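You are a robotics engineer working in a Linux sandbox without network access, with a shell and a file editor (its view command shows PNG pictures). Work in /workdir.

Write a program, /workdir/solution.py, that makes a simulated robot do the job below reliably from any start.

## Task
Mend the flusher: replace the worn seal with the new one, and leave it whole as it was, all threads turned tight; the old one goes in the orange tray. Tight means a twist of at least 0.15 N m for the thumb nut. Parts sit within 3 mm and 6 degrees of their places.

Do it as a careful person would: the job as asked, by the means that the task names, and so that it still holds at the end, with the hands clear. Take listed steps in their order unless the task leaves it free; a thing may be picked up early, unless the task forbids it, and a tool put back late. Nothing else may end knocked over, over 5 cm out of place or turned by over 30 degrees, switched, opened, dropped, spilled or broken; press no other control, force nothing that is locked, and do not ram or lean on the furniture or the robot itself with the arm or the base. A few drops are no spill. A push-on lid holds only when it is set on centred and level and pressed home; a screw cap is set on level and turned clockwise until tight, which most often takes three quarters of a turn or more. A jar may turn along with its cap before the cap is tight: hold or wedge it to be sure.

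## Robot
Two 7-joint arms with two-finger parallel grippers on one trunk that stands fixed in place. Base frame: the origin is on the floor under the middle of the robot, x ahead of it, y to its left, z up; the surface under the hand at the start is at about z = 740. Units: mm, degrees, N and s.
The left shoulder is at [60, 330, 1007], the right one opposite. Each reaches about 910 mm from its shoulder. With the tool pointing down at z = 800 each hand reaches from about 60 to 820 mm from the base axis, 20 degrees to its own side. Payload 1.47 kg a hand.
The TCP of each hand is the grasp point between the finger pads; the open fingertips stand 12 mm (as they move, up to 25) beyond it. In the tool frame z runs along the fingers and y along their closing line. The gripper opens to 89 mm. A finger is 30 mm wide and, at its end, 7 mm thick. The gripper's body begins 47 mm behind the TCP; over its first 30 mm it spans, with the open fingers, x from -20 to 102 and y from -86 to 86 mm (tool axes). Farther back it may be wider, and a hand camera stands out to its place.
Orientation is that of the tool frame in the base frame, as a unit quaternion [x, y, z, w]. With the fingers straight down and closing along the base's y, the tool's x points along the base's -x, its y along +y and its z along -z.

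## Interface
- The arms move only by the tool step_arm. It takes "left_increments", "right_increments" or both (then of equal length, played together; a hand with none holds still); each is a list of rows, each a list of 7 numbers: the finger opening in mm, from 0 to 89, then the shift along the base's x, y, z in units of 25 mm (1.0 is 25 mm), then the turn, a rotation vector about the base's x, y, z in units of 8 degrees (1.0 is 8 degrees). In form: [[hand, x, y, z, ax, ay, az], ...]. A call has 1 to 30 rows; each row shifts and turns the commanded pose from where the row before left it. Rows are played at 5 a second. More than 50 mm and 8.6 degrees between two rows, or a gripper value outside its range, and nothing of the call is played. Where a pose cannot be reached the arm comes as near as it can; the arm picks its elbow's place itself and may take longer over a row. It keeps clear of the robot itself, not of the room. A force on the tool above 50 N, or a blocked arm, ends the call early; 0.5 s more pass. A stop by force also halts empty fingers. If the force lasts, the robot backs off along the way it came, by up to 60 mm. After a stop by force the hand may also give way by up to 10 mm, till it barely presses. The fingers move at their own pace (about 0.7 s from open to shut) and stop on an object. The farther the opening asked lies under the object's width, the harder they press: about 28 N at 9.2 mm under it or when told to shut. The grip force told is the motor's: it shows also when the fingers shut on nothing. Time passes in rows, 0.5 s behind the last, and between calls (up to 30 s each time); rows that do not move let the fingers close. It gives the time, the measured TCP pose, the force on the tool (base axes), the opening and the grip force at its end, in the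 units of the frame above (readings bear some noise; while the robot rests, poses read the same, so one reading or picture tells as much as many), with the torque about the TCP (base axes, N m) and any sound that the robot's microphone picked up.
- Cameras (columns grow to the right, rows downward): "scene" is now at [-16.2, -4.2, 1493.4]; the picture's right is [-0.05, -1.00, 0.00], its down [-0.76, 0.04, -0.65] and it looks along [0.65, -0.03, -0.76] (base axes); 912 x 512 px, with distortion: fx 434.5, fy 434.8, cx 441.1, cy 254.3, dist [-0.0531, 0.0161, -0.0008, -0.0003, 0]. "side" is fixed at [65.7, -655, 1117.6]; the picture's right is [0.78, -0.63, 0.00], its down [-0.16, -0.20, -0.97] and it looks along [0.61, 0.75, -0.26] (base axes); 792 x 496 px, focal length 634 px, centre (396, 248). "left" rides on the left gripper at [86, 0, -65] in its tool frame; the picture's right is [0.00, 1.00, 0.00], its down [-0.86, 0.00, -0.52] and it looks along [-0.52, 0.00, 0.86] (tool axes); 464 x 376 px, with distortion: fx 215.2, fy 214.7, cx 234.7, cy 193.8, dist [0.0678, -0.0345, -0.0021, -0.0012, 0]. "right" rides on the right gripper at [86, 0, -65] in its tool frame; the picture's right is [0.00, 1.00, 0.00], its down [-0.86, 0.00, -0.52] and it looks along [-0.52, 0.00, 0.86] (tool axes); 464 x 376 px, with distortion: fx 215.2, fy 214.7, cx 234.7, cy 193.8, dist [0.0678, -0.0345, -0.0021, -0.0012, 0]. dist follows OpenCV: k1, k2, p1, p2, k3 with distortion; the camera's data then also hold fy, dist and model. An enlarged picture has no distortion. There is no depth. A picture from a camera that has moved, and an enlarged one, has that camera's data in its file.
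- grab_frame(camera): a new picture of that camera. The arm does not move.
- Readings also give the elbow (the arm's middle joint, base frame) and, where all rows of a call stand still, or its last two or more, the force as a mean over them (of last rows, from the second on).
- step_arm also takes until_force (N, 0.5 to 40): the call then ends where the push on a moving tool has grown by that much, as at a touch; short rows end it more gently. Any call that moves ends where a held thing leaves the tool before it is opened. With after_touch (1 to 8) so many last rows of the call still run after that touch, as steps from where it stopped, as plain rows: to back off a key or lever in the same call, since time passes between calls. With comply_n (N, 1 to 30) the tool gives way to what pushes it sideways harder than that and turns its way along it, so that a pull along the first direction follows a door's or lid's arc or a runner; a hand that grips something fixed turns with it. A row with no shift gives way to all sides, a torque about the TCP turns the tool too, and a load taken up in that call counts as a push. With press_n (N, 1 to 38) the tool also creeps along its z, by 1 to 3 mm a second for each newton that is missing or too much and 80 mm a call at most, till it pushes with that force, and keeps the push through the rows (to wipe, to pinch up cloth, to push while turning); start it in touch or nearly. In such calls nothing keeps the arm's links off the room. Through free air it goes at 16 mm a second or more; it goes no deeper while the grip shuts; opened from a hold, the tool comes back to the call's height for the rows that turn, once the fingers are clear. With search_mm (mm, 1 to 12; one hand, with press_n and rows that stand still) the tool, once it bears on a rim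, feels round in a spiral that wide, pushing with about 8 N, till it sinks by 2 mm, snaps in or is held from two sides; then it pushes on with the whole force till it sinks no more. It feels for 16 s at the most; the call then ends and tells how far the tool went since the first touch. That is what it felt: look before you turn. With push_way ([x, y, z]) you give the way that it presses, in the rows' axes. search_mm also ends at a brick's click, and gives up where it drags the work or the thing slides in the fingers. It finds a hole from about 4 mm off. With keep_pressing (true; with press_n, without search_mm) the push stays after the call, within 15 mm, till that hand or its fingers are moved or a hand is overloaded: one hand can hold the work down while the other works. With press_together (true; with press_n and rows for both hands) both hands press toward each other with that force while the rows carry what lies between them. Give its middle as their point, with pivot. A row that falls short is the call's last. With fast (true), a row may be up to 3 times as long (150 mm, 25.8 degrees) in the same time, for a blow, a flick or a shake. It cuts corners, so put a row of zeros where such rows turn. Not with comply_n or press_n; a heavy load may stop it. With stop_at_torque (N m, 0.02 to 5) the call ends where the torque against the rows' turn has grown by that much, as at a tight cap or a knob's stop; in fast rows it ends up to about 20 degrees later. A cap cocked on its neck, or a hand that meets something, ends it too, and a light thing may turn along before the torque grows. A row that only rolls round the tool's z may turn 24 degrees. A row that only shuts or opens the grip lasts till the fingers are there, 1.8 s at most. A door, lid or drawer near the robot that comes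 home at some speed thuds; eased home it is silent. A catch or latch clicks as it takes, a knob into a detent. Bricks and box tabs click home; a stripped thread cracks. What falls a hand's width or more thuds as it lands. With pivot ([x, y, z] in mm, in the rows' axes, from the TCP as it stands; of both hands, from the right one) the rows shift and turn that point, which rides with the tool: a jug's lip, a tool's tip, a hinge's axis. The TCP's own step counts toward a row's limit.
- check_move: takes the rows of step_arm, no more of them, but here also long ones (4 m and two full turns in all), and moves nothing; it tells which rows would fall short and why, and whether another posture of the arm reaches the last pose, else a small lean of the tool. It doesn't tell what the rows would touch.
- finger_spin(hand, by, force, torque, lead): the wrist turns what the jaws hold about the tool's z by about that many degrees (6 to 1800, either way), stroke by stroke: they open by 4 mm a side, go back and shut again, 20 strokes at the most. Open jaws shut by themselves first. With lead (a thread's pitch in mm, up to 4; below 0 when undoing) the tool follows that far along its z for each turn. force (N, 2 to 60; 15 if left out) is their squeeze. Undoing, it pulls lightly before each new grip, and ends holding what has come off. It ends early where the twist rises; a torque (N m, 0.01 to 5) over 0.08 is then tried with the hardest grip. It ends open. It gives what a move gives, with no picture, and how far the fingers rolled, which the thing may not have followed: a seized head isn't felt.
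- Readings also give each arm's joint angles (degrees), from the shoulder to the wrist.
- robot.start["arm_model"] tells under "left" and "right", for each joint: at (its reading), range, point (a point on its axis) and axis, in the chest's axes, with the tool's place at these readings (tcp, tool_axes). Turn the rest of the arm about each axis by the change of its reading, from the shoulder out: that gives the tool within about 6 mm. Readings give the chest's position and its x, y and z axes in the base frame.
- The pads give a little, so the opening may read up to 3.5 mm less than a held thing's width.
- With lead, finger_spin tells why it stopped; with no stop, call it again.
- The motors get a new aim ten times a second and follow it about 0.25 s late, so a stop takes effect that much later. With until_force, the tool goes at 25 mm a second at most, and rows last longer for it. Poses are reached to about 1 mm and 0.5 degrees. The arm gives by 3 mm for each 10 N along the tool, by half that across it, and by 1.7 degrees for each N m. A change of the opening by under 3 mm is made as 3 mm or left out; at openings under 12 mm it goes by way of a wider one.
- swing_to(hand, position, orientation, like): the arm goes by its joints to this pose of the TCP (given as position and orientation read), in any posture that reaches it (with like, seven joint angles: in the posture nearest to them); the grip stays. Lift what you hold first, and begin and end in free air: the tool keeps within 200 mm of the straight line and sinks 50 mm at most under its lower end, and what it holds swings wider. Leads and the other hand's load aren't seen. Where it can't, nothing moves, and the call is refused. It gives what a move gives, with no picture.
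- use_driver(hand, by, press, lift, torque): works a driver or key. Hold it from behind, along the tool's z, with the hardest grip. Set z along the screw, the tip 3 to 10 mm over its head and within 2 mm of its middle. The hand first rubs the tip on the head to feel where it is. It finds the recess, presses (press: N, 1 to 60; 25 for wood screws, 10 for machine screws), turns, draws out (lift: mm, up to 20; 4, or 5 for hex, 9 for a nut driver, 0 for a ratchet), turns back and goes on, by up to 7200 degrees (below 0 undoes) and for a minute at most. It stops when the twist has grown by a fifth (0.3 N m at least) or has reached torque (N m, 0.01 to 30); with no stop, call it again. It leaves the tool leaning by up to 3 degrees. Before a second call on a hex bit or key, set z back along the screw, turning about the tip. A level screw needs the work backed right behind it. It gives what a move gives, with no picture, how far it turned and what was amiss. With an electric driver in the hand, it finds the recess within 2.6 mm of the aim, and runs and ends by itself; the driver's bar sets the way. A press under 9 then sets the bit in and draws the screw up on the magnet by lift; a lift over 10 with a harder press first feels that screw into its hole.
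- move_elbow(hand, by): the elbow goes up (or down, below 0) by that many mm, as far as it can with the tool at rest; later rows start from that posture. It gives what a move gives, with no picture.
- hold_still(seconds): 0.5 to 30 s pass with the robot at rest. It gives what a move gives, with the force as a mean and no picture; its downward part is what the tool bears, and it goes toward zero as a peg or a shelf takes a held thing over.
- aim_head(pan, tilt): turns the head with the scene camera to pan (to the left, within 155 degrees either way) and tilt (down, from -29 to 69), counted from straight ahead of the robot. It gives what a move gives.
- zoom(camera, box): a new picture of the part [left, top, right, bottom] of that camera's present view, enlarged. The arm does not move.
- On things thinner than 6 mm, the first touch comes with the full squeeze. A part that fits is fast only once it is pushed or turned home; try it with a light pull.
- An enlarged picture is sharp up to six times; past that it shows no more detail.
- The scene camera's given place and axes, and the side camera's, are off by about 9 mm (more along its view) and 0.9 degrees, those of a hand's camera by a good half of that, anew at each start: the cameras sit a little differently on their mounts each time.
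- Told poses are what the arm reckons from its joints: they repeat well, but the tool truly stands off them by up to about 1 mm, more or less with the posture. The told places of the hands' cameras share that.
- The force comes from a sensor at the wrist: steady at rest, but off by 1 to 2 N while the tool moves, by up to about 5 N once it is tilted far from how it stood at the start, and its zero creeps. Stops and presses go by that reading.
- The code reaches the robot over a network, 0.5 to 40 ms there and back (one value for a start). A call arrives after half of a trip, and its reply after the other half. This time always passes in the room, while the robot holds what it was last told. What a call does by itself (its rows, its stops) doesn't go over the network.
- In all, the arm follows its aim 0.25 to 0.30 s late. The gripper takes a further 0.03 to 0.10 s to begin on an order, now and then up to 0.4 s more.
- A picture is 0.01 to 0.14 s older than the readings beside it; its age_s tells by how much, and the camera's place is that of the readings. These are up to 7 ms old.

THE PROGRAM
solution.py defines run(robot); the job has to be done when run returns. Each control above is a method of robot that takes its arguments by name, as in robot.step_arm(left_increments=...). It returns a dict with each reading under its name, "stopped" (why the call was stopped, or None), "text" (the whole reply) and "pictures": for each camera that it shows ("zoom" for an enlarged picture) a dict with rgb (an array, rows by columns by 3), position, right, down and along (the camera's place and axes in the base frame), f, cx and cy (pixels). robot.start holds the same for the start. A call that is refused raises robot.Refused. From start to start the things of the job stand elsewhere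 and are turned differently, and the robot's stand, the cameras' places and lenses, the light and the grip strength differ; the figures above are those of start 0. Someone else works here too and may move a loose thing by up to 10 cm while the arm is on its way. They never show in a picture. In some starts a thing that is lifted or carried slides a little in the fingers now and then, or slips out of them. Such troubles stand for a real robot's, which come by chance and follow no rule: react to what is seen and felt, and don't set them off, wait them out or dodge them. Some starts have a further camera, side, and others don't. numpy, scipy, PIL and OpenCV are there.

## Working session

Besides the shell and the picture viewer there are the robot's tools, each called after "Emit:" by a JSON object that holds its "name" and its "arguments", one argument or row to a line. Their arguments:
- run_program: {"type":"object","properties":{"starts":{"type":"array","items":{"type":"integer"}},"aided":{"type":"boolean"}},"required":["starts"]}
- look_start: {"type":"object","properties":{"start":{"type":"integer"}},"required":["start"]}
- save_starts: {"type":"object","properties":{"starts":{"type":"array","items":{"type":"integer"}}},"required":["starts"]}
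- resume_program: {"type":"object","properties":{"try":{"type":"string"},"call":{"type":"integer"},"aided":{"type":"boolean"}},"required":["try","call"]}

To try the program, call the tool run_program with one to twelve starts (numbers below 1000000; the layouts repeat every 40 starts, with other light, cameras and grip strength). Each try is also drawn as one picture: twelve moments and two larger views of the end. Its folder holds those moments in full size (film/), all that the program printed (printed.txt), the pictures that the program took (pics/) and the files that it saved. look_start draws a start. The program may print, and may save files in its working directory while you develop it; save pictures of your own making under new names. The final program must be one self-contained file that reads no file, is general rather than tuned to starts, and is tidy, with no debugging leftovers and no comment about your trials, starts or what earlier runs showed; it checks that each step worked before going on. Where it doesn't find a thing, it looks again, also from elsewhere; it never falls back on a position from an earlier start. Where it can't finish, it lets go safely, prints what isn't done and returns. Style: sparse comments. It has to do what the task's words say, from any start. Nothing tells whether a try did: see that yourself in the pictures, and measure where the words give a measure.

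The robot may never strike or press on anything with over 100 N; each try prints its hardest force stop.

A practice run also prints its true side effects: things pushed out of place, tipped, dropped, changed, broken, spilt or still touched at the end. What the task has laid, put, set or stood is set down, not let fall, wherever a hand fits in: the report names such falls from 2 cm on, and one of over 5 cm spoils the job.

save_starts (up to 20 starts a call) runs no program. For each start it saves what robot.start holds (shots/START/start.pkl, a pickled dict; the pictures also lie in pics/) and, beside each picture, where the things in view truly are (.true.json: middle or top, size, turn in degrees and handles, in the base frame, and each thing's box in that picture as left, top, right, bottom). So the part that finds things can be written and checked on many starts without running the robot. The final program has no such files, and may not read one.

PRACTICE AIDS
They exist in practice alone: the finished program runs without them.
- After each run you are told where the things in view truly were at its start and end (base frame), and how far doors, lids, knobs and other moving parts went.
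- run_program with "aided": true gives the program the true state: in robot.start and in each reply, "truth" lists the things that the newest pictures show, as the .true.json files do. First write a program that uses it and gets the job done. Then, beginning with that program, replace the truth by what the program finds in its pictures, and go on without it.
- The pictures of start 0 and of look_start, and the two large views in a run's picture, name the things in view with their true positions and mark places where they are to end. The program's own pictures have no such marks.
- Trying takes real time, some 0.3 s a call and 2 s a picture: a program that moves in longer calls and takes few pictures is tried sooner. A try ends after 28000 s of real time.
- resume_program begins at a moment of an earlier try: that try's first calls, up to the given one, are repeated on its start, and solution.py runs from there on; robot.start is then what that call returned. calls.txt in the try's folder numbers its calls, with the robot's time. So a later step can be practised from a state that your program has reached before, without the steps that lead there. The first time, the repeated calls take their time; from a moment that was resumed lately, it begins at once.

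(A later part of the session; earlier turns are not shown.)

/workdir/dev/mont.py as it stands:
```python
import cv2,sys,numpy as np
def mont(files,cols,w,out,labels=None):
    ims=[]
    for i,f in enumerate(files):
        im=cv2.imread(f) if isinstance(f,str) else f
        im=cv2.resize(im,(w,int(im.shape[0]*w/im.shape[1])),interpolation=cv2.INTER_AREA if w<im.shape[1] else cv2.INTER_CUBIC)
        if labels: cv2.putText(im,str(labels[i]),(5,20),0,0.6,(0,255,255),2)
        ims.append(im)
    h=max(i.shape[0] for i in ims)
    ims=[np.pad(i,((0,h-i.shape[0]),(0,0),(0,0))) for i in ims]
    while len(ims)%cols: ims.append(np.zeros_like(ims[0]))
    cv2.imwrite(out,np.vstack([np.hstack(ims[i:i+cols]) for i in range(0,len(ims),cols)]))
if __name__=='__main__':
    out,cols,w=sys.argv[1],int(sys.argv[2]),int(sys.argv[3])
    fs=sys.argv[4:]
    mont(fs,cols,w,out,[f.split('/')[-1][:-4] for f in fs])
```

View /workdir/dev/m0.png

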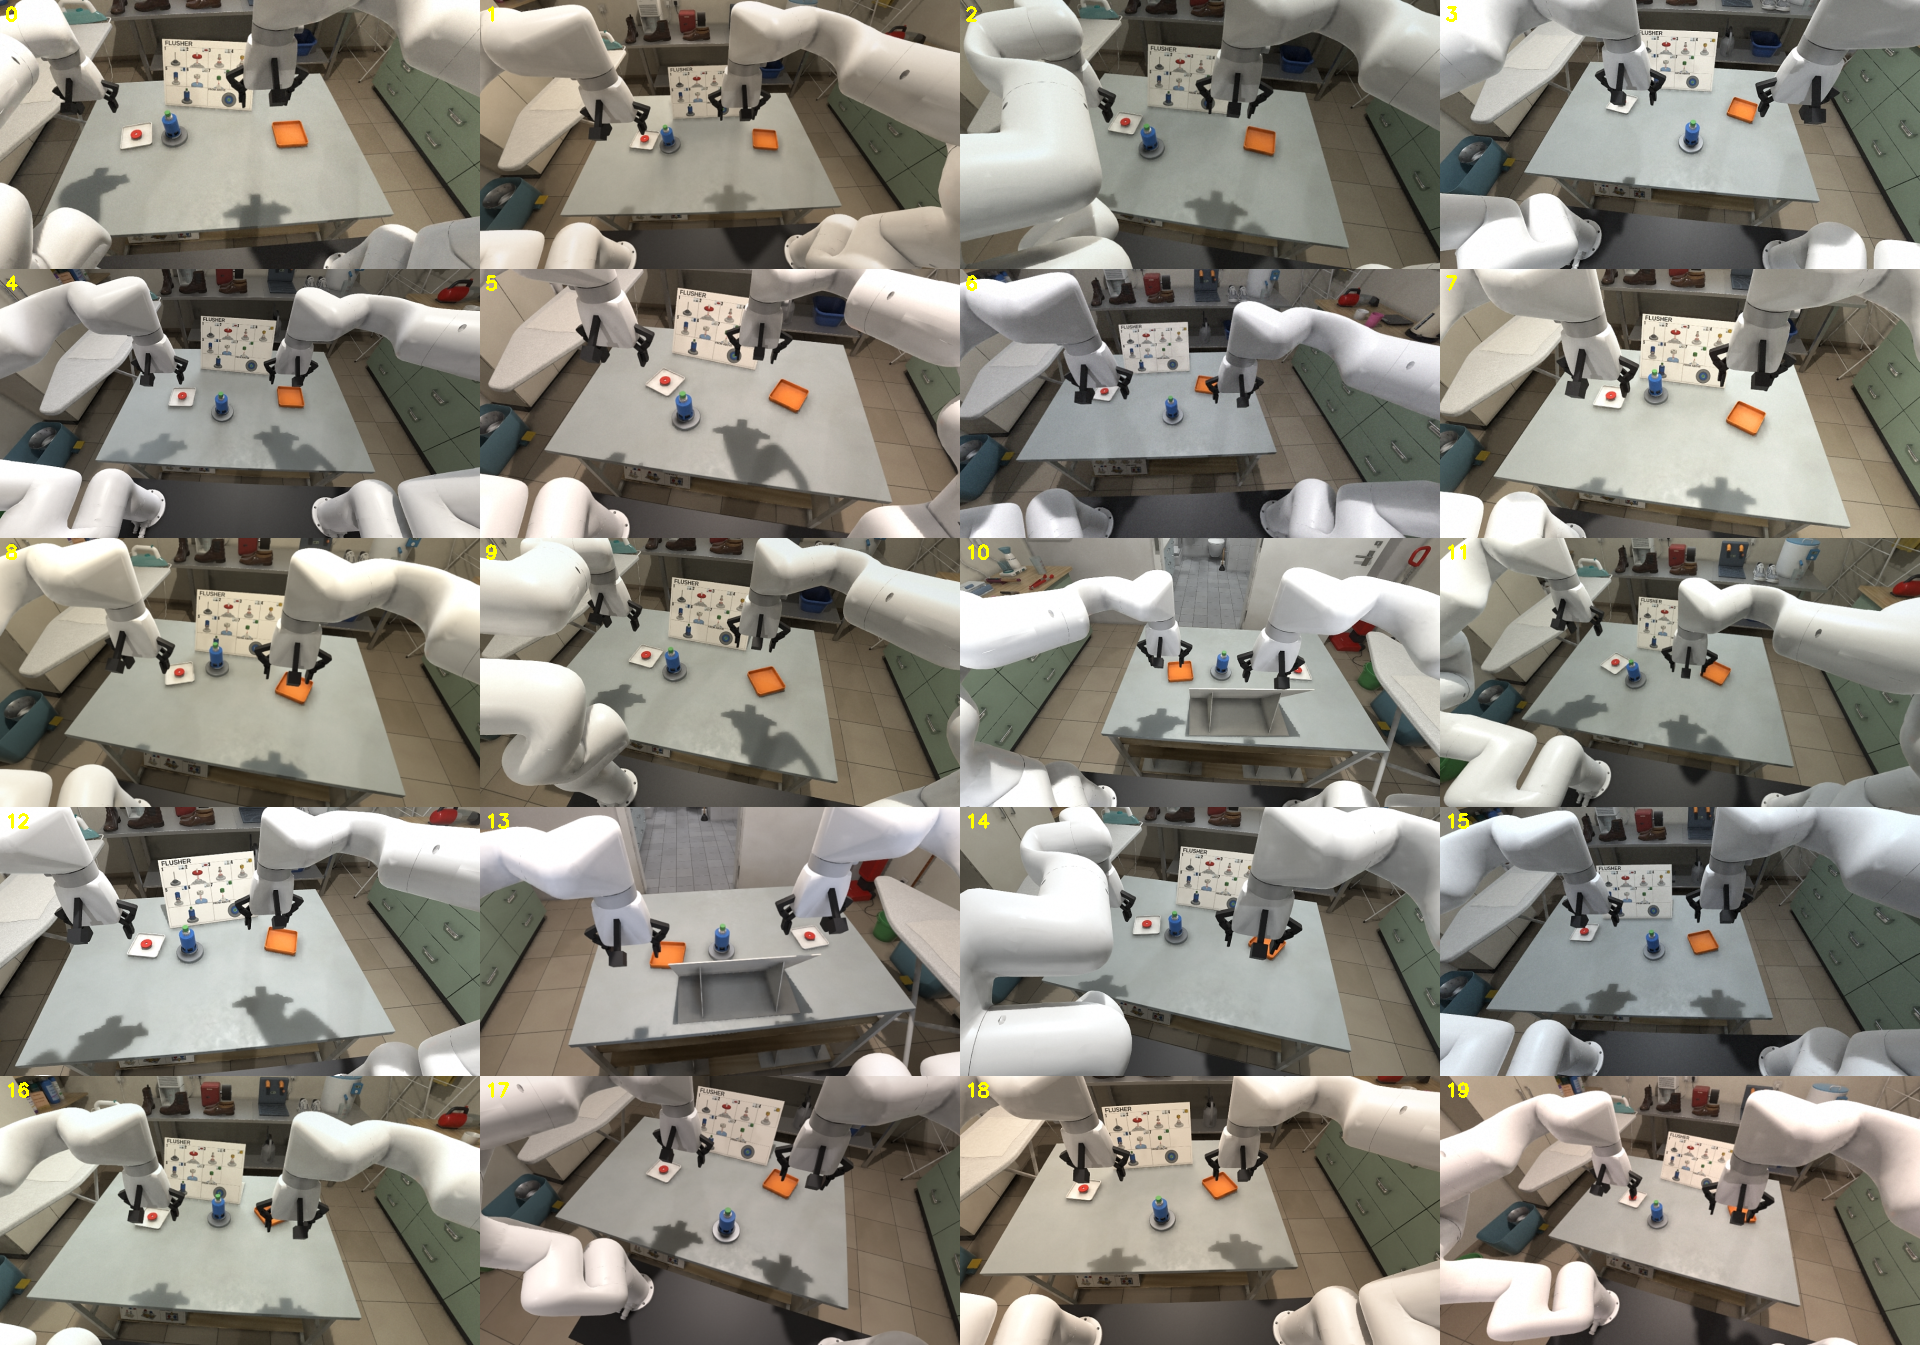

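View /workdir/dev/m1.png

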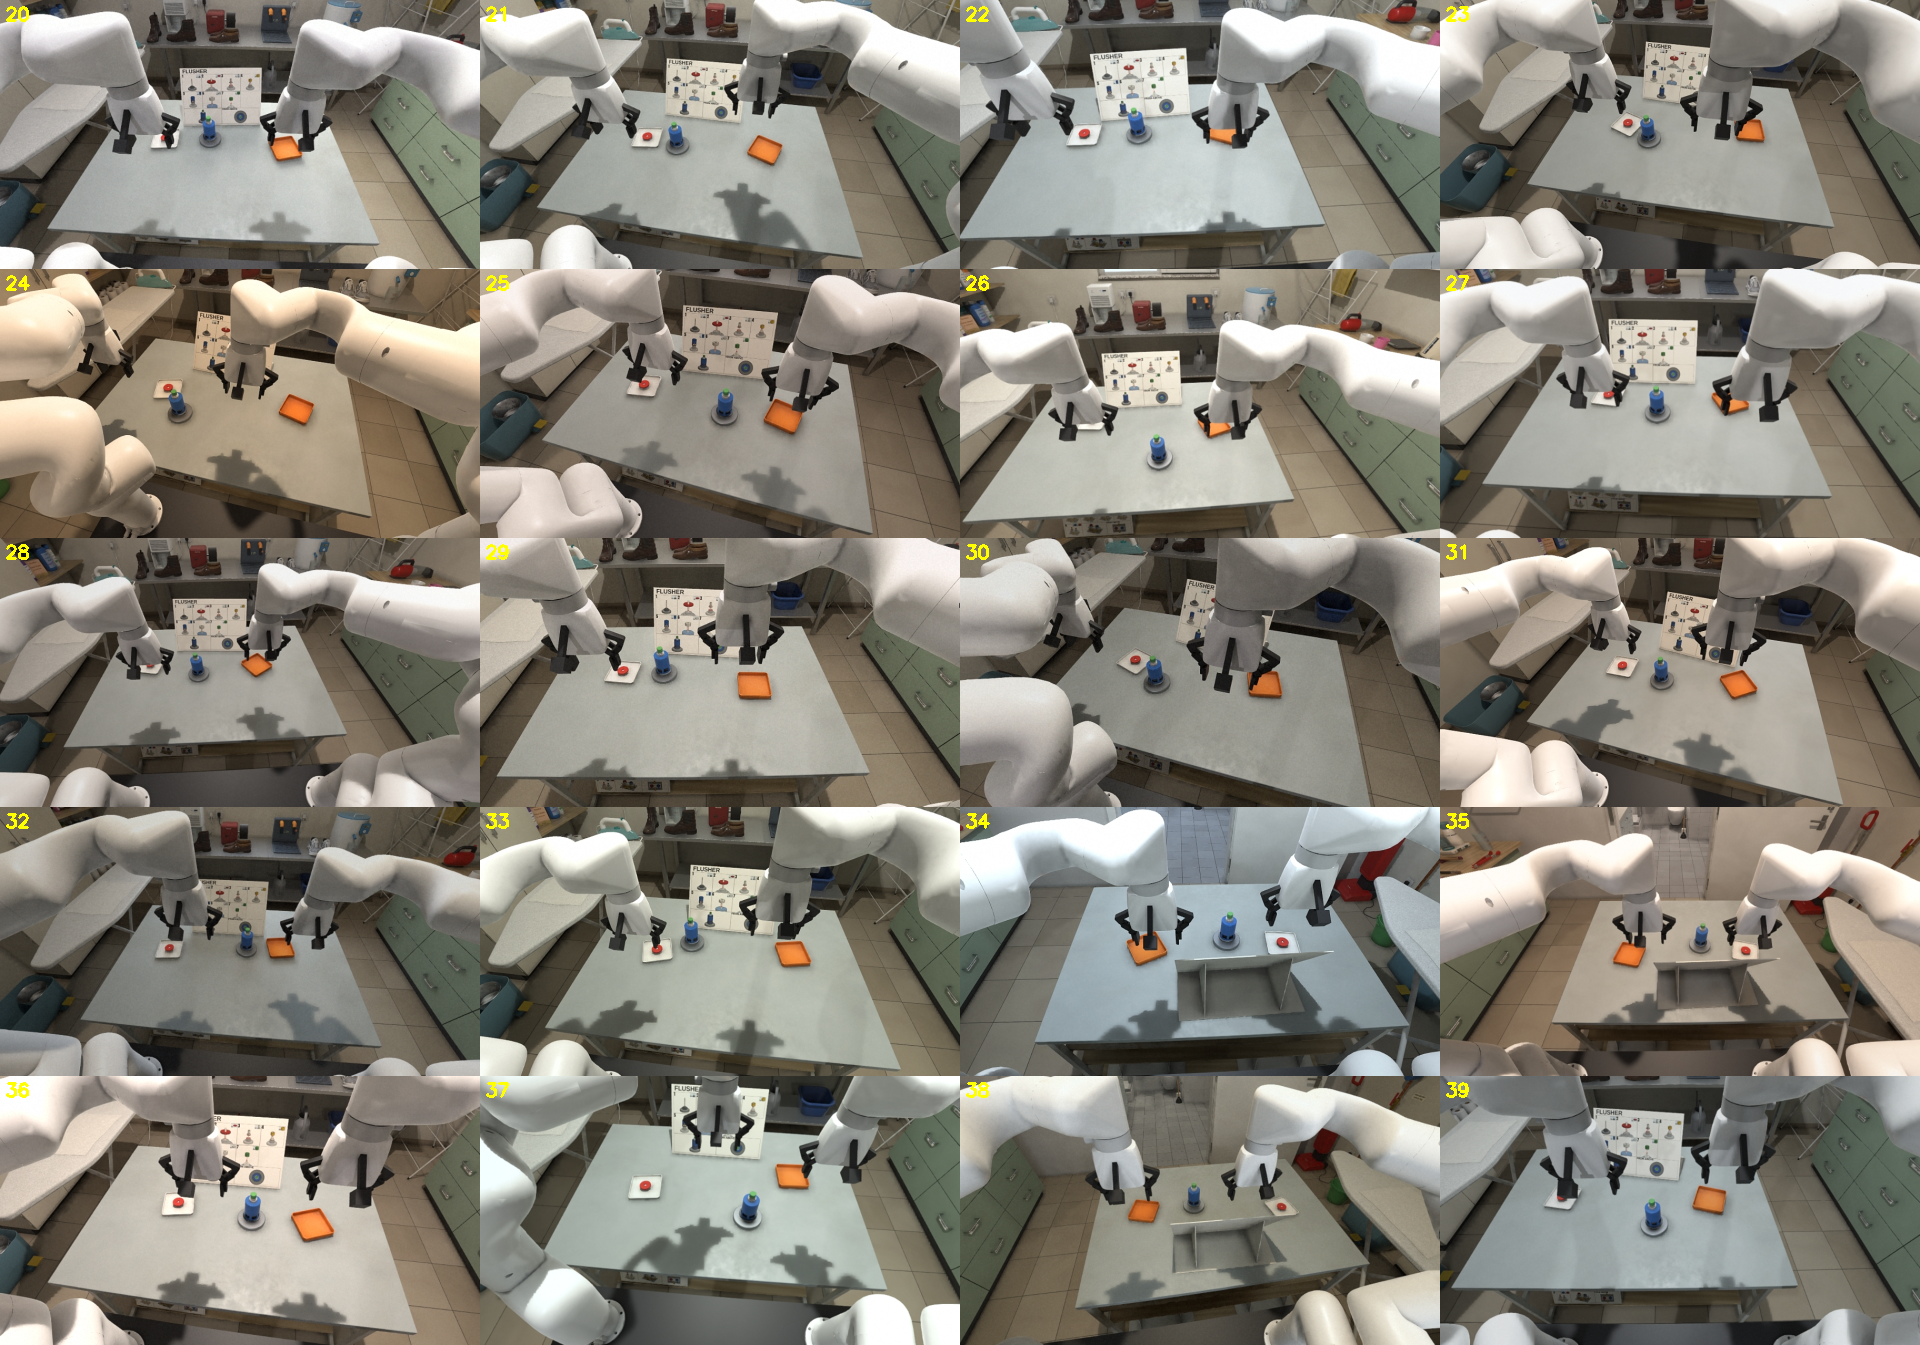

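```bash
cd /workdir; cat > solution.py <<'E'
import numpy as np
def run(robot):
    print(robot.start.get('truth'))
    r=robot.step_arm(right_increments=[[89,0,-1.5,0,0,0,0]]*6)
    print({k:v for k,v in r.items() if k not in('pictures',)}); print(list(r['pictures']))
    r=robot.zoom(camera='scene',box=[300,65,490,215])
    print({k:v for k,v in r.items() if k not in('pictures',)})
    print({c:{a:(b if a!='rgb' else b.shape) for a,b in p.items()} for c,p in r['pictures'].items()})
    robot.zoom(camera='side',box=[400,130,640,350])
    robot.zoom(camera='side',box=[270,205,400,325])
    robot.zoom(camera='side',box=[235,240,335,310])
    robot.zoom(camera='scene',box=[305,85,395,170])
    robot.zoom(camera='scene',box=[390,85,480,170])
E
```

```text
(no output)
```

Emit:
{"name": "run_program", "arguments": {
  "starts": [0],
  "aided": true
}}

```text
start 0: the program ran to its end; ended at 2 s after 7 calls; force stops 0; side effects: none; picture: runs/003_start0/film.png
truly, at the start (base frame, mm): valve seat middle [621.0, 203.0, 813.0], turned -110.0 degrees; new seal middle [638.0, 368.0, 757.0], turned -81.0 degrees; valve cage middle [621.0, 203.0, 816.0], turned -110.0 degrees; thumb nut middle [621.0, 203.0, 864.0], turned -110.0 degrees; rod cap middle [621.0, 203.0, 884.0], turned -110.0 degrees; worn seal middle [621.0, 203.0, 793.0], turned -110.0 degrees; orange tray top [595.0, -285.0, 744.0], turned -90.0 degrees; spares tray middle [638.0, 368.0, 749.0], turned -81.0 degrees
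truly, at the end (base frame, mm): valve seat middle [621.0, 203.0, 813.0], turned -110.0 degrees; new seal middle [638.0, 368.0, 757.0], turned -81.0 degrees; valve cage middle [621.0, 203.0, 816.0], turned -110.0 degrees; thumb nut middle [621.0, 203.0, 864.0], turned -110.0 degrees; rod cap middle [621.0, 203.0, 884.0], turned -110.0 degrees; worn seal middle [621.0, 203.0, 793.0], turned -110.0 degrees; orange tray top [595.0, -285.0, 744.0], turned -90.0 degrees; spares tray middle [638.0, 368.0, 749.0], turned -81.0 degrees
 112.0, 146.0], 'yaw': -110.0, 'tilt': 0, 'foot_top_z': [740.0, 886.0]}, {'name': 'new seal', 'centre': [638.0, 368.0, 757.0], 'size': [48.0, 46.0, 6.0], 'yaw': -81.0, 'tilt': 0, 'foot_top_z': [754.0, 760.0]}, {'name': 'valve cage', 'centre': [621.0, 203.0, 816.0], 'size': [58.0, 58.0, 83.0], 'yaw': -110.0, 'tilt': 0, 'foot_top_z': [775.0, 858.0]}, {'name': 'thumb nut', 'centre': [621.0, 203.0, 864.0], 'size': [30.0, 29.0, 12.0], 'yaw': -110.0, 'tilt': 0, 'foot_top_z': [858.0, 870.0]}, {'name': 'rod cap', 'centre': [621.0, 203.0, 884.0], 'size': [22.0, 22.0, 17.0], 'yaw': -110.0, 'tilt': 0, 'foot_top_z': [876.0, 893.0]}, {'name': 'worn seal', 'centre': [621.0, 203.0, 793.0], 'size': [48.0, 46.0, 6.0], 'yaw': -110.0, 'tilt': 0, 'foot_top_z': [790.0, 796.0]}, {'name': 'orange tray', 'top': [595.0, -285.0, 744.0], 'size': [116.0, 116.0], 'yaw': -90.0}, {'name': 'spares tray', 'centre': [638.0, 368.0, 749.0], 'size': [130.0, 130.0, 18.0], 'yaw': -81.0, 'tilt': 0, 'foot_top_z': [740.0, 758.0]}]}
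[]
{'stopped': None, 'text': '3.37 times; it has an f, cx and cy of its own', '3.37 times; it has an f, cx and cy of its own': '', 'truth': [{'name': 'valve seat', 'centre': [621.0, 203.0, 813.0], 'size': [112.0, 112.0, 146.0], 'yaw': -110.0, 'tilt': 0, 'foot_top_z': [740.0, 886.0]}, {'name': 'new seal', 'centre': [638.0, 368.0, 757.0], 'size': [48.0, 46.0, 6.0], 'yaw': -81.0, 'tilt': 0, 'foot_top_z': [754.0, 760.0]}, {'name': 'valve cage', 'centre': [621.0, 203.0, 816.0], 'size': [58.0, 58.0, 83.0], 'yaw': -110.0, 'tilt': 0, 'foot_top_z': [775.0, 858.0]}, {'name': 'thumb nut', 'centre': [621.0, 203.0, 864.0], 'size': [30.0, 29.0, 12.0], 'yaw': -110.0, 'tilt': 0, 'foot_top_z': [858.0, 870.0]}, {'name': 'rod cap', 'centre': [621.0, 203.0, 884.0], 'size': [22.0, 22.0, 17.0], 'yaw': -110.0, 'tilt': 0, 'foot_top_z': [876.0, 893.0]}, {'name': 'worn seal', 'centre': [621.0, 203.0, 793.0], 'size': [48.0, 46.0, 6.0], 'yaw': -110.0, 'tilt': 0, 'foot_top_z': [790.0, 796.0]}, {'name': 'orange tray', 'top': [595.0, -285.0, 744.0], 'size': [116.0, 116.0], 'yaw': -90.0}, {'name': 'spares tray', 'centre': [638.0, 368.0, 749.0], 'size': [130.0, 130.0, 18.0], 'yaw': -81.0, 'tilt': 0, 'foot_top_z': [740.0, 758.0]}]}
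{'zoom': {'position': array([ -16.1,   -4.1, 1493.4]), 'right': array([-4.920e-02, -9.988e-01,  1.000e-04]), 'down': array([-0.7576,  0.0373, -0.6516]), 'along': array([ 0.6508, -0.0321, -0.7585]), 'f': 1465.1, 'cx': 613.9, 'cy': 646.1, 'age_s': 0.037, 'rgb': (514, 912, 3)}}
```

```bash
cd /workdir; ls -R runs/003_start0; cat runs/003_start0/calls.txt; cut -c1-900 runs/003_start0/printed.txt | sed -n 2p
```

```text
runs/003_start0:
calls.txt
film
film.png
pics
printed.txt
solution.py

runs/003_start0/film:
00_0s.png
01_0s.png
02_0s.png
03_0s.png
04_0s.png
05_0s.png
06_2s.png
07_2s.png
08_2s.png
09_2s.png
10_2s.png
11_2s.png

runs/003_start0/pics:
000_left.json
000_left.png
000_right.json
000_right.png
000_scene.json
000_scene.png
000_side.json
000_side.png
002_zoom.json
002_zoom.png
003_zoom.json
003_zoom.png
004_zoom.json
004_zoom.png
005_zoom.json
005_zoom.png
006_zoom.json
006_zoom.png
007_zoom.json
007_zoom.png
1 1.8 s step_arm
2 1.8 s zoom
3 1.8 s zoom
4 1.8 s zoom
5 1.9 s zoom
6 1.9 s zoom
7 1.9 s zoom
{'stopped': None, 'text': "time_s: 1.8\nleft_position: [478.8, 348.9, 1060.3]\nleft_orientation: [0.0, 1.0, 0.0, 0.0]\nleft_ft_force: [0.3, 0.2, 0.1]\nleft_wrist_torque: [-0.04, 0.04, -0.01]\nleft_gripper_width: 88.8\nleft_gripper_force: 0.0\nleft_joint angles: [-60.0, -19.3, 49.0, 113.6, 14.7, 79.6, 164.6]\nleft_elbow: [62.0, 255.1, 1295.0]\nright_position: [377.4, -328.2, 1148.2]\nright_orientation: [0.0, 1.0, 0.002, 0.001]\nright_ft_force: [-0.2, -0.1, 0.0]\nright_wrist_torque: [0.01, -0.04, -0.01]\nright_gripper_width: 88.8\nright_gripper_force: 0.1\nright_joint angles: [38.7, -33.0, -25.0, 113.4, -13.2, 96.8, -164.3]\nright_elbow: [-19.9, -422.1, 1279.0]\nright joints allow a turn about the tool's z of: [360.0, -80.0]\nchest position: [0.1, 0.0, 1006.9]\nchest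 axes: [[1.0, 0.0, 0.0], [0.0, 1.0, -0.0001], [0.0, 0.0001, 1.0]]\nhead pan, tilt: [-2.8, 49.3]", 'time_s': 1.8, 'left_positi
```

View /workdir/runs/003_start0/pics/002_zoom.png

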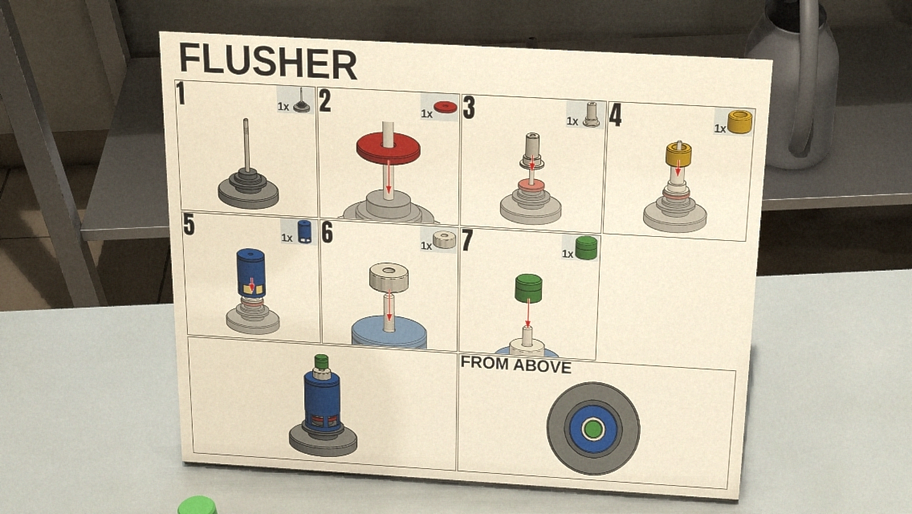

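View /workdir/runs/003_start0/pics/003_zoom.png

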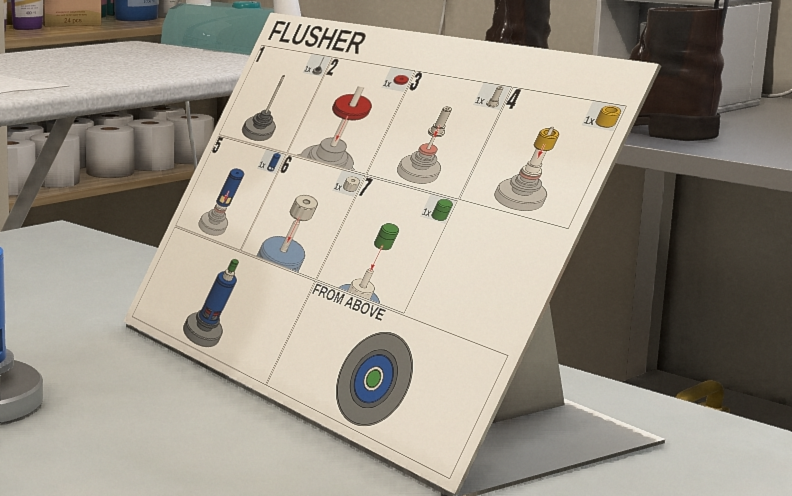

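View /workdir/runs/003_start0/pics/004_zoom.png

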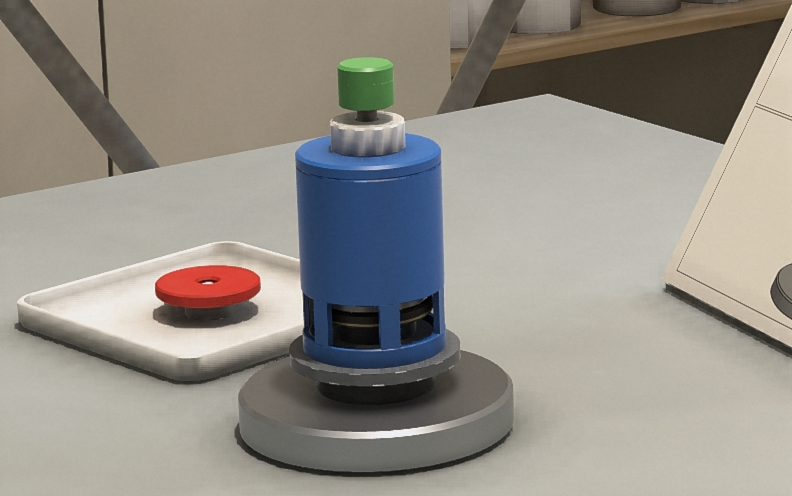

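View /workdir/runs/003_start0/pics/005_zoom.png

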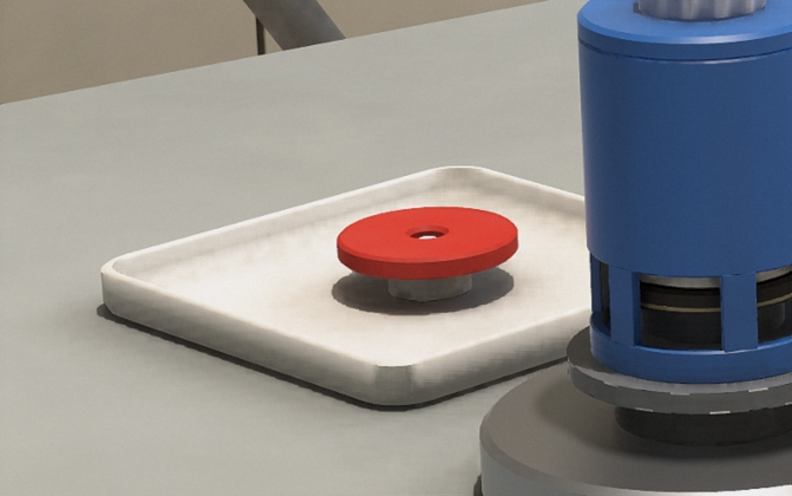

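View /workdir/runs/003_start0/pics/006_zoom.png

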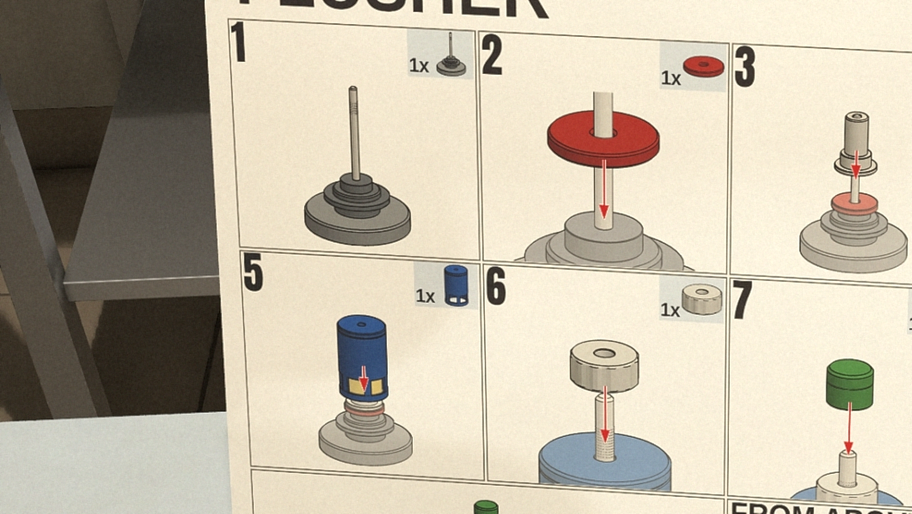

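View /workdir/runs/003_start0/pics/007_zoom.png

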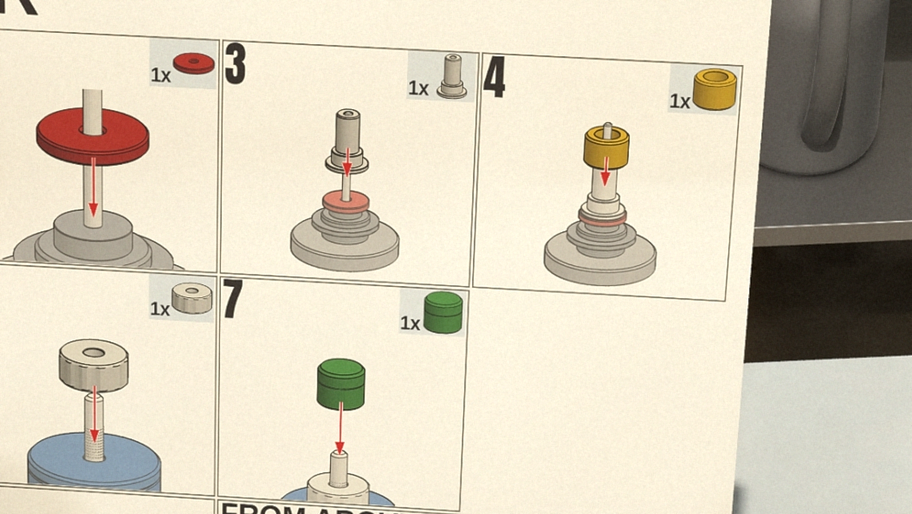

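```bash
cd /workdir; cat > dev/lib.py <<'E'
import numpy as np, cv2, pickle
from scipy.spatial.transform import Rotation as Rot
np.set_printoptions(precision=2,suppress=True,linewidth=200)
R0=np.diag([-1.,1,-1])
def down(yaw,tilt=0): return Rot.from_euler('z',yaw,degrees=True).as_matrix()@R0@Rot.from_euler('y',tilt,degrees=True).as_matrix()
class A:
    def __init__(s,robot,h):
        s.r=robot;s.h=h;s.last=robot.start;s.g=robot.start.get(h+'_gripper_width',89)
    def up(s,r,tag=''):
        s.last=r
        h=s.h
        extra=[l for l in r['text'].split('\n') if not l.startswith(('left_','right_','chest','head','time_s'))]
        print(tag,'t',r['time_s'],'p',s.p,'F',s.F,'T',r[h+'_wrist_torque'],'w',s.w,r[h+'_gripper_force'],'j',r[h+'_joint angles'],r['stopped'],extra)
        return r
    p=property(lambda s:np.array(s.last[s.h+'_position']))
    R=property(lambda s:Rot.from_quat(s.last[s.h+'_orientation']).as_matrix())
    F=property(lambda s:np.array(s.last[s.h+'_ft_force']))
    w=property(lambda s:s.last[s.h+'_gripper_width'])
    def rows(s,rows,tag='',**k):
        return s.up(s.r.step_arm(**{s.h+'_increments':[[float(x) for x in r] for r in rows]},**k),tag)
    def rel(s,d,rv=(0,0,0),step=30,g=None,tag='',n=None,**k):
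        if g is not None:s.g=g
        d=np.array(d,float);rv=np.array(rv,float)
        n=n or int(max(1,np.ceil(np.linalg.norm(d)/step),np.ceil(np.linalg.norm(rv)/8)))
        for i in range(0,n,30):
            r=s.rows([[s.g,*(d/n/25),*(rv/n/8)]]*min(30,n-i),tag,**k)
            if r['stopped']:break
        return r
    def go(s,p,R=None,**k):
        rv=np.zeros(3) if R is None else Rot.from_matrix(R@s.R.T).as_rotvec(degrees=True)
        return s.rel(np.array(p)-s.p,rv,**k)
    def grip(s,g,tag='grip'):
        s.g=g; return s.rows([[g,0,0,0,0,0,0]],tag)
    def truth(s,r=None,names=None):
        for t in (r or s.last).get('truth',[]):
            if names is None or any(n in t['name'] for n in names): print('    ',t['name'],t.get('centre',t.get('top')),t['size'],t['yaw'],t.get('tilt'),t.get('foot_top_z'))
def proj(pic,P):
    d=np.array(P,float)-pic['position']
    return np.array([pic['cx']+pic['f']*(d@pic['right'])/(d@pic['along']),pic['cy']+pic['f']*(d@pic['down'])/(d@pic['along'])])
def zoom(robot,cam,P,rad):
    pic=robot.grab_frame(camera=cam)['pictures'][cam]
    c=proj(pic,P); h=rad*pic['f']/((np.array(P)-pic['position'])@pic['along'])
    H,W=pic['rgb'].shape[:2]
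    w=h*W/H
    return robot.zoom(camera=cam,box=[int(max(0,c[0]-w)),int(max(0,c[1]-h)),int(min(W,c[0]+w)),int(min(H,c[1]+h))])
E
cat > solution.py <<'E'
import sys; sys.path.insert(0,'/workdir/dev')
from lib import *
def run(robot):
    a=A(robot,'left'); b=A(robot,'right')
    b.rel([0,-220,0])
    a.rel([0,0,0],[0,0,-190])
    R=down(170)
    a.go([450,300,800],R); a.go([450,300,800],R)
    for g in (0,12,22,30,45,58,75,89):
        a.grip(g); a.go([450,300,770],R)
        a.rel([0,0,-25],step=1,until_force=3,tag='touch %d'%g)
        a.up(robot.hold_still(seconds=0.5),'hold')
        a.rel([0,0,15],tag='up15')
    a.go([450,300,960],R)
    for z in (960,925):
        a.go([621,203,z],R);a.go([621,203,z],R)
        r=zoom(robot,'left',[621,203,870],40); a.truth(r)
        print(r['text'],{k:v for k,v in r['pictures']['zoom'].items() if k!='rgb'})
E
```

```text
(no output)
```

Emit:
{"name": "run_program", "arguments": {
  "starts": [0],
  "aided": true
}}

```text
start 0: the program ran to its end; ended at 68 s after 53 calls; force stops 0; side effects: none; picture: runs/004_start0/film.png
truly, at the start (base frame, mm): valve seat middle [621.0, 203.0, 813.0], turned -110.0 degrees; new seal middle [638.0, 368.0, 757.0], turned -81.0 degrees; valve cage middle [621.0, 203.0, 816.0], turned -110.0 degrees; thumb nut middle [621.0, 203.0, 864.0], turned -110.0 degrees; rod cap middle [621.0, 203.0, 884.0], turned -110.0 degrees; worn seal middle [621.0, 203.0, 793.0], turned -110.0 degrees; orange tray top [595.0, -285.0, 744.0], turned -90.0 degrees; spares tray middle [638.0, 368.0, 749.0], turned -81.0 degrees
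truly, at the end (base frame, mm): valve seat middle [621.0, 203.0, 813.0], turned -110.0 degrees; new seal middle [638.0, 368.0, 757.0], turned -81.0 degrees; valve cage middle [621.0, 203.0, 816.0], turned -110.0 degrees; thumb nut middle [621.0, 203.0, 864.0], turned -110.0 degrees; rod cap middle [621.0, 203.0, 884.0], turned -110.0 degrees; worn seal middle [621.0, 203.0, 793.0], turned -110.0 degrees; orange tray top [595.0, -285.0, 744.0], turned -90.0 degrees; spares tray middle [638.0, 368.0, 749.0], turned -81.0 degrees; flusher leaflet middle [886.0, 46.0, 873.0], turned -100.0 degrees
.0] w 88.8 0.0 j [-16.4, 24.6, 36.0, 90.6, -15.0, 69.8, 12.3] None ["left joints allow a turn about the tool's z of: [210.0, -170.0]"]
     valve seat [621.0, 203.0, 813.0] [112.0, 112.0, 146.0] -110.0 0 [740.0, 886.0]
     new seal [638.0, 368.0, 757.0] [48.0, 46.0, 6.0] -81.0 0 [754.0, 760.0]
     valve cage [621.0, 203.0, 816.0] [58.0, 58.0, 83.0] -110.0 0 [775.0, 858.0]
     thumb nut [621.0, 203.0, 864.0] [30.0, 29.0, 12.0] -110.0 0 [858.0, 870.0]
     rod cap [621.0, 203.0, 884.0] [22.0, 22.0, 17.0] -110.0 0 [876.0, 893.0]
     worn seal [621.0, 203.0, 793.0] [48.0, 46.0, 6.0] -110.0 0 [790.0, 796.0]
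     orange tray [595.0, -285.0, 744.0] [116.0, 116.0] -90.0 None None
     spares tray [638.0, 368.0, 749.0] [130.0, 130.0, 18.0] -81.0 0 [740.0, 758.0]
     flusher leaflet [886.0, 46.0, 873.0] [420.0, 193.0, 265.0] -100.0 0 [740.0, 1005.0]
3.89 times; it has an f, cx and cy of its own {'position': array([ 705.7,  188. , 1024.4]), 'right': array([-0.18, -0.98,  0.  ]), 'down': array([-0.84,  0.15,  0.52]), 'along': array([-0.51,  0.09, -0.85]), 'f': 836.5, 'cx': 234.2, 'cy': 223.6, 'age_s': 0.015}
 t 67.0 p [620.1 203.7 925.1] F [ 0.2 -0.2  0.3] T [0.01, 0.03, 0.0] w 88.8 0.0 j [-16.4, 25.5, 35.1, 95.3, -16.1, 63.9, 13.0] None ["left joints allow a turn about the tool's z of: [210.0, -170.0]"]
 t 67.7 p [621.4 203.  925.3] F [0.4 0.1 0. ] T [-0.02, 0.05, -0.02] w 88.8 0.1 j [-15.9, 26.1, 34.9, 94.2, -16.1, 64.8, 13.5] None ["left joints allow a turn about the tool's z of: [210.0, -170.0]"]
     valve seat [621.0, 203.0, 813.0] [112.0, 112.0, 146.0] -110.0 0 [740.0, 886.0]
     new seal [638.0, 368.0, 757.0] [48.0, 46.0, 6.0] -81.0 0 [754.0, 760.0]
     valve cage [621.0, 203.0, 816.0] [58.0, 58.0, 83.0] -110.0 0 [775.0, 858.0]
     thumb nut [621.0, 203.0, 864.0] [30.0, 29.0, 12.0] -110.0 0 [858.0, 870.0]
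     rod cap [621.0, 203.0, 884.0] [22.0, 22.0, 17.0] -110.0 0 [876.0, 893.0]
     worn seal [621.0, 203.0, 793.0] [48.0, 46.0, 6.0] -110.0 0 [790.0, 796.0]
     orange tray [595.0, -285.0, 744.0] [116.0, 116.0] -90.0 None None
     spares tray [638.0, 368.0, 749.0] [130.0, 130.0, 18.0] -81.0 0 [740.0, 758.0]
     flusher leaflet [886.0, 46.0, 873.0] [420.0, 193.0, 265.0] -100.0 0 [740.0, 1005.0]
3.24 times; it has an f, cx and cy of its own {'position': array([706. , 188.5, 989.6]), 'right': array([-0.17, -0.99, -0.  ]), 'down': array([-0.84,  0.14,  0.52]), 'along': array([-0.51,  0.09, -0.86]), 'f': 698.3, 'cx': 233.9, 'cy': 136.0, 'age_s': 0.023}
```

```bash
cd /workdir; grep -v '^    ' runs/004_start0/printed.txt | sed 's/"left joints allow a turn about the tool.s z of: //' | cut -c1-190 | head -34; ls runs/004_start0/pics | grep png; cd runs/004_start0/pics; python3 /workdir/dev/mont.py /workdir/dev/v.png 2 700 $(ls *.png | grep -v ^000)
```

```text
 t 2.2 p [ 377.6 -322.6 1148.1] F [ 0.1 -0.2 -0.3] T [0.04, 0.0, 0.0] w 88.8 0.1 j [38.9, -32.7, -24.5, 113.3, -12.9, 96.7, -163.6] None ["right joints allow a turn about the tool's z of: [3
 t 7.5 p [ 479.   349.1 1060.3] F [-0.3  0.1  0.2] T [-0.02, -0.04, 0.02] w 88.8 0.1 j [-31.8, -13.2, 25.9, 114.0, 5.8, 77.9, -17.7] None [[160.0, -240.0]"]
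 t 10.7 p [449.7 299.9 800.3] F [-0.2  0.2  0.1] T [-0.04, -0.05, -0.01] w 88.8 0.0 j [-26.7, 3.5, 30.8, 145.0, -3.5, 31.9, -2.9] None [[170.0, -180.0]"]
 t 11.4 p [449.7 299.7 800. ] F [-0.1  0.   0.1] T [-0.02, 0.01, 0.0] w 88.8 0.0 j [-26.7, 3.7, 30.8, 144.8, -3.2, 32.2, -3.4] None [[170.0, -180.0]"]
grip t 13.6 p [449.8 299.7 800.1] F [ 0.2  0.3 -0.1] T [-0.05, 0.05, 0.0] w 0.0 22.8 j [-26.7, 3.7, 30.8, 144.8, -3.2, 32.2, -3.4] None [[170.0, -180.0]"]
 t 14.5 p [450.2 298.9 770.2] F [0.  0.  0.3] T [-0.02, 0.01, 0.0] w 0.0 22.4 j [-29.1, 10.0, 32.1, 145.0, -11.4, 27.1, 2.7] None [[210.0, -180.0]"]
touch 0 t 16.6 p [450.1 299.4 764.6] F [0.1 0.2 0.8] T [-0.02, 0.02, 0.0] w 0.0 22.8 j [-28.6, 11.0, 31.3, 145.1, -12.7, 26.2, 3.5] stopped in row 8 (left hand): the force on the tool change
hold t 17.6 p [450.2 299.4 764.6] F [-0.1  0.2  0.7] T [-0.04, 0.01, 0.0] w 0.0 22.2 j [-28.6, 11.0, 31.3, 145.1, -12.7, 26.2, 3.5] None []
up15 t 18.6 p [450.9 299.8 779.5] F [0.  0.2 0.2] T [-0.04, 0.0, -0.01] w 0.0 22.7 j [-29.6, 8.1, 32.9, 145.0, -8.9, 28.6, 0.8] None [[210.0, -180.0]"]
grip t 19.5 p [450.8 299.7 779.4] F [0.  0.3 0.1] T [-0.05, -0.02, -0.02] w 12.0 0.1 j [-29.6, 8.1, 32.9, 145.0, -8.9, 28.6, 0.8] None [[210.0, -180.0]"]
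 t 20.2 p [449.9 299.5 770. ] F [0.1 0.  0.1] T [0.0, 0.0, 0.0] w 12.0 0.1 j [-28.5, 9.8, 31.6, 145.2, -12.2, 27.0, 3.5] None [[210.0, -180.0]"]
touch 12 t 22.1 p [449.7 300.4 765.4] F [0.2 0.  0.6] T [0.0, -0.01, -0.01] w 12.0 0.2 j [-28.2, 10.7, 31.0, 145.2, -13.3, 26.2, 4.2] stopped in row 7 (left hand): the force on the tool chan
hold t 23.1 p [449.7 300.4 765.4] F [0.  0.  0.5] T [-0.01, -0.01, -0.01] w 12.0 0.0 j [-28.2, 10.7, 31.0, 145.2, -13.3, 26.2, 4.2] None []
up15 t 23.8 p [448.9 299.8 779.6] F [-0.2  0.   0.3] T [0.0, -0.02, -0.02] w 12.0 0.0 j [-29.1, 7.7, 32.6, 145.4, -9.5, 28.5, 1.4] None [[210.0, -180.0]"]
grip t 24.8 p [449.1 300.1 780. ] F [0.1 0.1 0.4] T [-0.02, 0.01, -0.01] w 22.1 0.1 j [-29.2, 7.6, 32.6, 145.4, -9.4, 28.5, 1.3] None [[210.0, -180.0]"]
 t 25.5 p [450.3 299.9 770.4] F [0.1 0.3 0.1] T [-0.04, 0.01, -0.01] w 22.1 0.0 j [-28.8, 9.8, 31.7, 145.2, -11.1, 26.9, 2.3] None [[210.0, -180.0]"]
touch 22 t 27.5 p [450.3 299.7 765.4] F [0.  0.  0.3] T [-0.01, 0.0, -0.01] w 22.1 0.1 j [-28.3, 10.8, 31.1, 145.1, -12.4, 26.2, 3.3] stopped in row 7 (left hand): the force on the tool chan
hold t 28.6 p [450.4 299.7 765.4] F [-0.1  0.1  0.7] T [0.0, 0.0, -0.01] w 22.1 0.0 j [-28.3, 10.8, 31.1, 145.1, -12.4, 26.1, 3.3] None []
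up15 t 29.3 p [450. 300. 780.] F [0.2 0.3 0. ] T [-0.06, 0.03, -0.02] w 22.1 0.0 j [-29.3, 7.8, 32.6, 145.3, -8.6, 28.4, 0.5] None [[210.0, -180.0]"]
grip t 30.2 p [450.3 299.9 780.6] F [0.2 0.1 0.1] T [-0.03, 0.03, -0.02] w 30.0 0.0 j [-29.4, 7.6, 32.7, 145.2, -8.4, 28.6, 0.3] None [[210.0, -180.0]"]
 t 31.0 p [450.3 299.8 769.6] F [-0.3 -0.1  0.3] T [-0.01, -0.06, -0.01] w 30.0 0.1 j [-28.6, 9.9, 31.5, 145.3, -11.2, 26.7, 2.4] None [[210.0, -180.0]"]
touch 30 t 32.9 p [450.5 299.8 765.1] F [-0.1  0.   0.6] T [0.01, 0.0, 0.0] w 30.0 0.2 j [-28.2, 10.8, 30.9, 145.2, -12.4, 26.1, 3.3] stopped in row 7 (left hand): the force on the tool chan
hold t 33.9 p [450.6 299.8 765.1] F [0.1 0.  0.5] T [0.0, 0.02, -0.01] w 30.0 0.2 j [-28.2, 10.8, 30.9, 145.2, -12.4, 26.0, 3.3] None []
up15 t 34.6 p [449.6 299.8 779.7] F [0.1 0.4 0.3] T [-0.06, 0.01, -0.03] w 30.0 0.1 j [-29.2, 7.8, 32.5, 145.3, -8.5, 28.3, 0.5] None [[210.0, -180.0]"]
grip t 35.6 p [449.7 299.8 779.8] F [0.1 0.  0.3] T [0.01, 0.01, -0.02] w 44.7 0.1 j [-29.2, 7.8, 32.5, 145.3, -8.5, 28.3, 0.5] None [[210.0, -180.0]"]
 t 36.3 p [450.4 299.8 770.6] F [0.2 0.2 0.4] T [-0.03, 0.02, -0.01] w 44.7 0.1 j [-28.4, 9.7, 31.4, 145.2, -10.9, 26.9, 2.7] None [[210.0, -180.0]"]
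touch 45 t 38.5 p [449.9 299.9 763.8] F [0.1 0.1 0.3] T [0.01, 0.01, -0.01] w 44.7 0.1 j [-27.8, 11.0, 30.5, 145.3, -12.6, 25.7, 4.0] stopped in row 8 (left hand): the force on the tool chan
hold t 39.5 p [449.9 299.9 763.8] F [0.1 0.2 0.4] T [-0.03, 0.01, -0.01] w 44.7 0.0 j [-27.8, 11.0, 30.5, 145.3, -12.6, 25.7, 4.0] None []
up15 t 40.2 p [450.2 300.2 778.2] F [0.1 0.2 0.4] T [-0.02, 0.01, -0.01] w 44.7 0.1 j [-28.9, 8.0, 32.1, 145.3, -8.9, 28.1, 1.2] None [[210.0, -180.0]"]
grip t 41.2 p [450.2 300.3 778.3] F [0.1 0.1 0.2] T [-0.01, 0.01, 0.0] w 58.0 0.1 j [-28.9, 8.0, 32.1, 145.3, -8.9, 28.1, 1.2] None [[210.0, -180.0]"]
 t 41.9 p [450.9 300.3 770.7] F [0.3 0.1 0.2] T [-0.03, 0.02, -0.02] w 58.0 0.1 j [-28.3, 9.9, 31.2, 144.7, -10.9, 27.6, 2.2] None [[210.0, -180.0]"]
touch 58 t 44.6 p [450.2 300.2 761.8] F [0.  0.  0.5] T [-0.02, 0.01, -0.01] w 58.0 0.0 j [-27.5, 11.6, 30.1, 144.8, -13.1, 26.1, 3.8] stopped in row 11 (left hand): the force on the tool ch
hold t 45.6 p [450.4 300.1 761.8] F [ 0.  -0.1  0.6] T [0.02, -0.01, -0.01] w 58.0 0.1 j [-27.6, 11.6, 30.1, 144.8, -13.0, 26.1, 3.8] None []
up15 t 46.4 p [450.2 300.  776.7] F [0.2 0.1 0.4] T [-0.01, 0.01, -0.02] w 58.0 0.1 j [-28.6, 8.5, 31.8, 145.0, -9.4, 28.3, 1.1] None [[210.0, -180.0]"]
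000_left.png
000_right.png
000_scene.png
000_side.png
059_left.png
060_zoom.png
063_left.png
064_zoom.png
```

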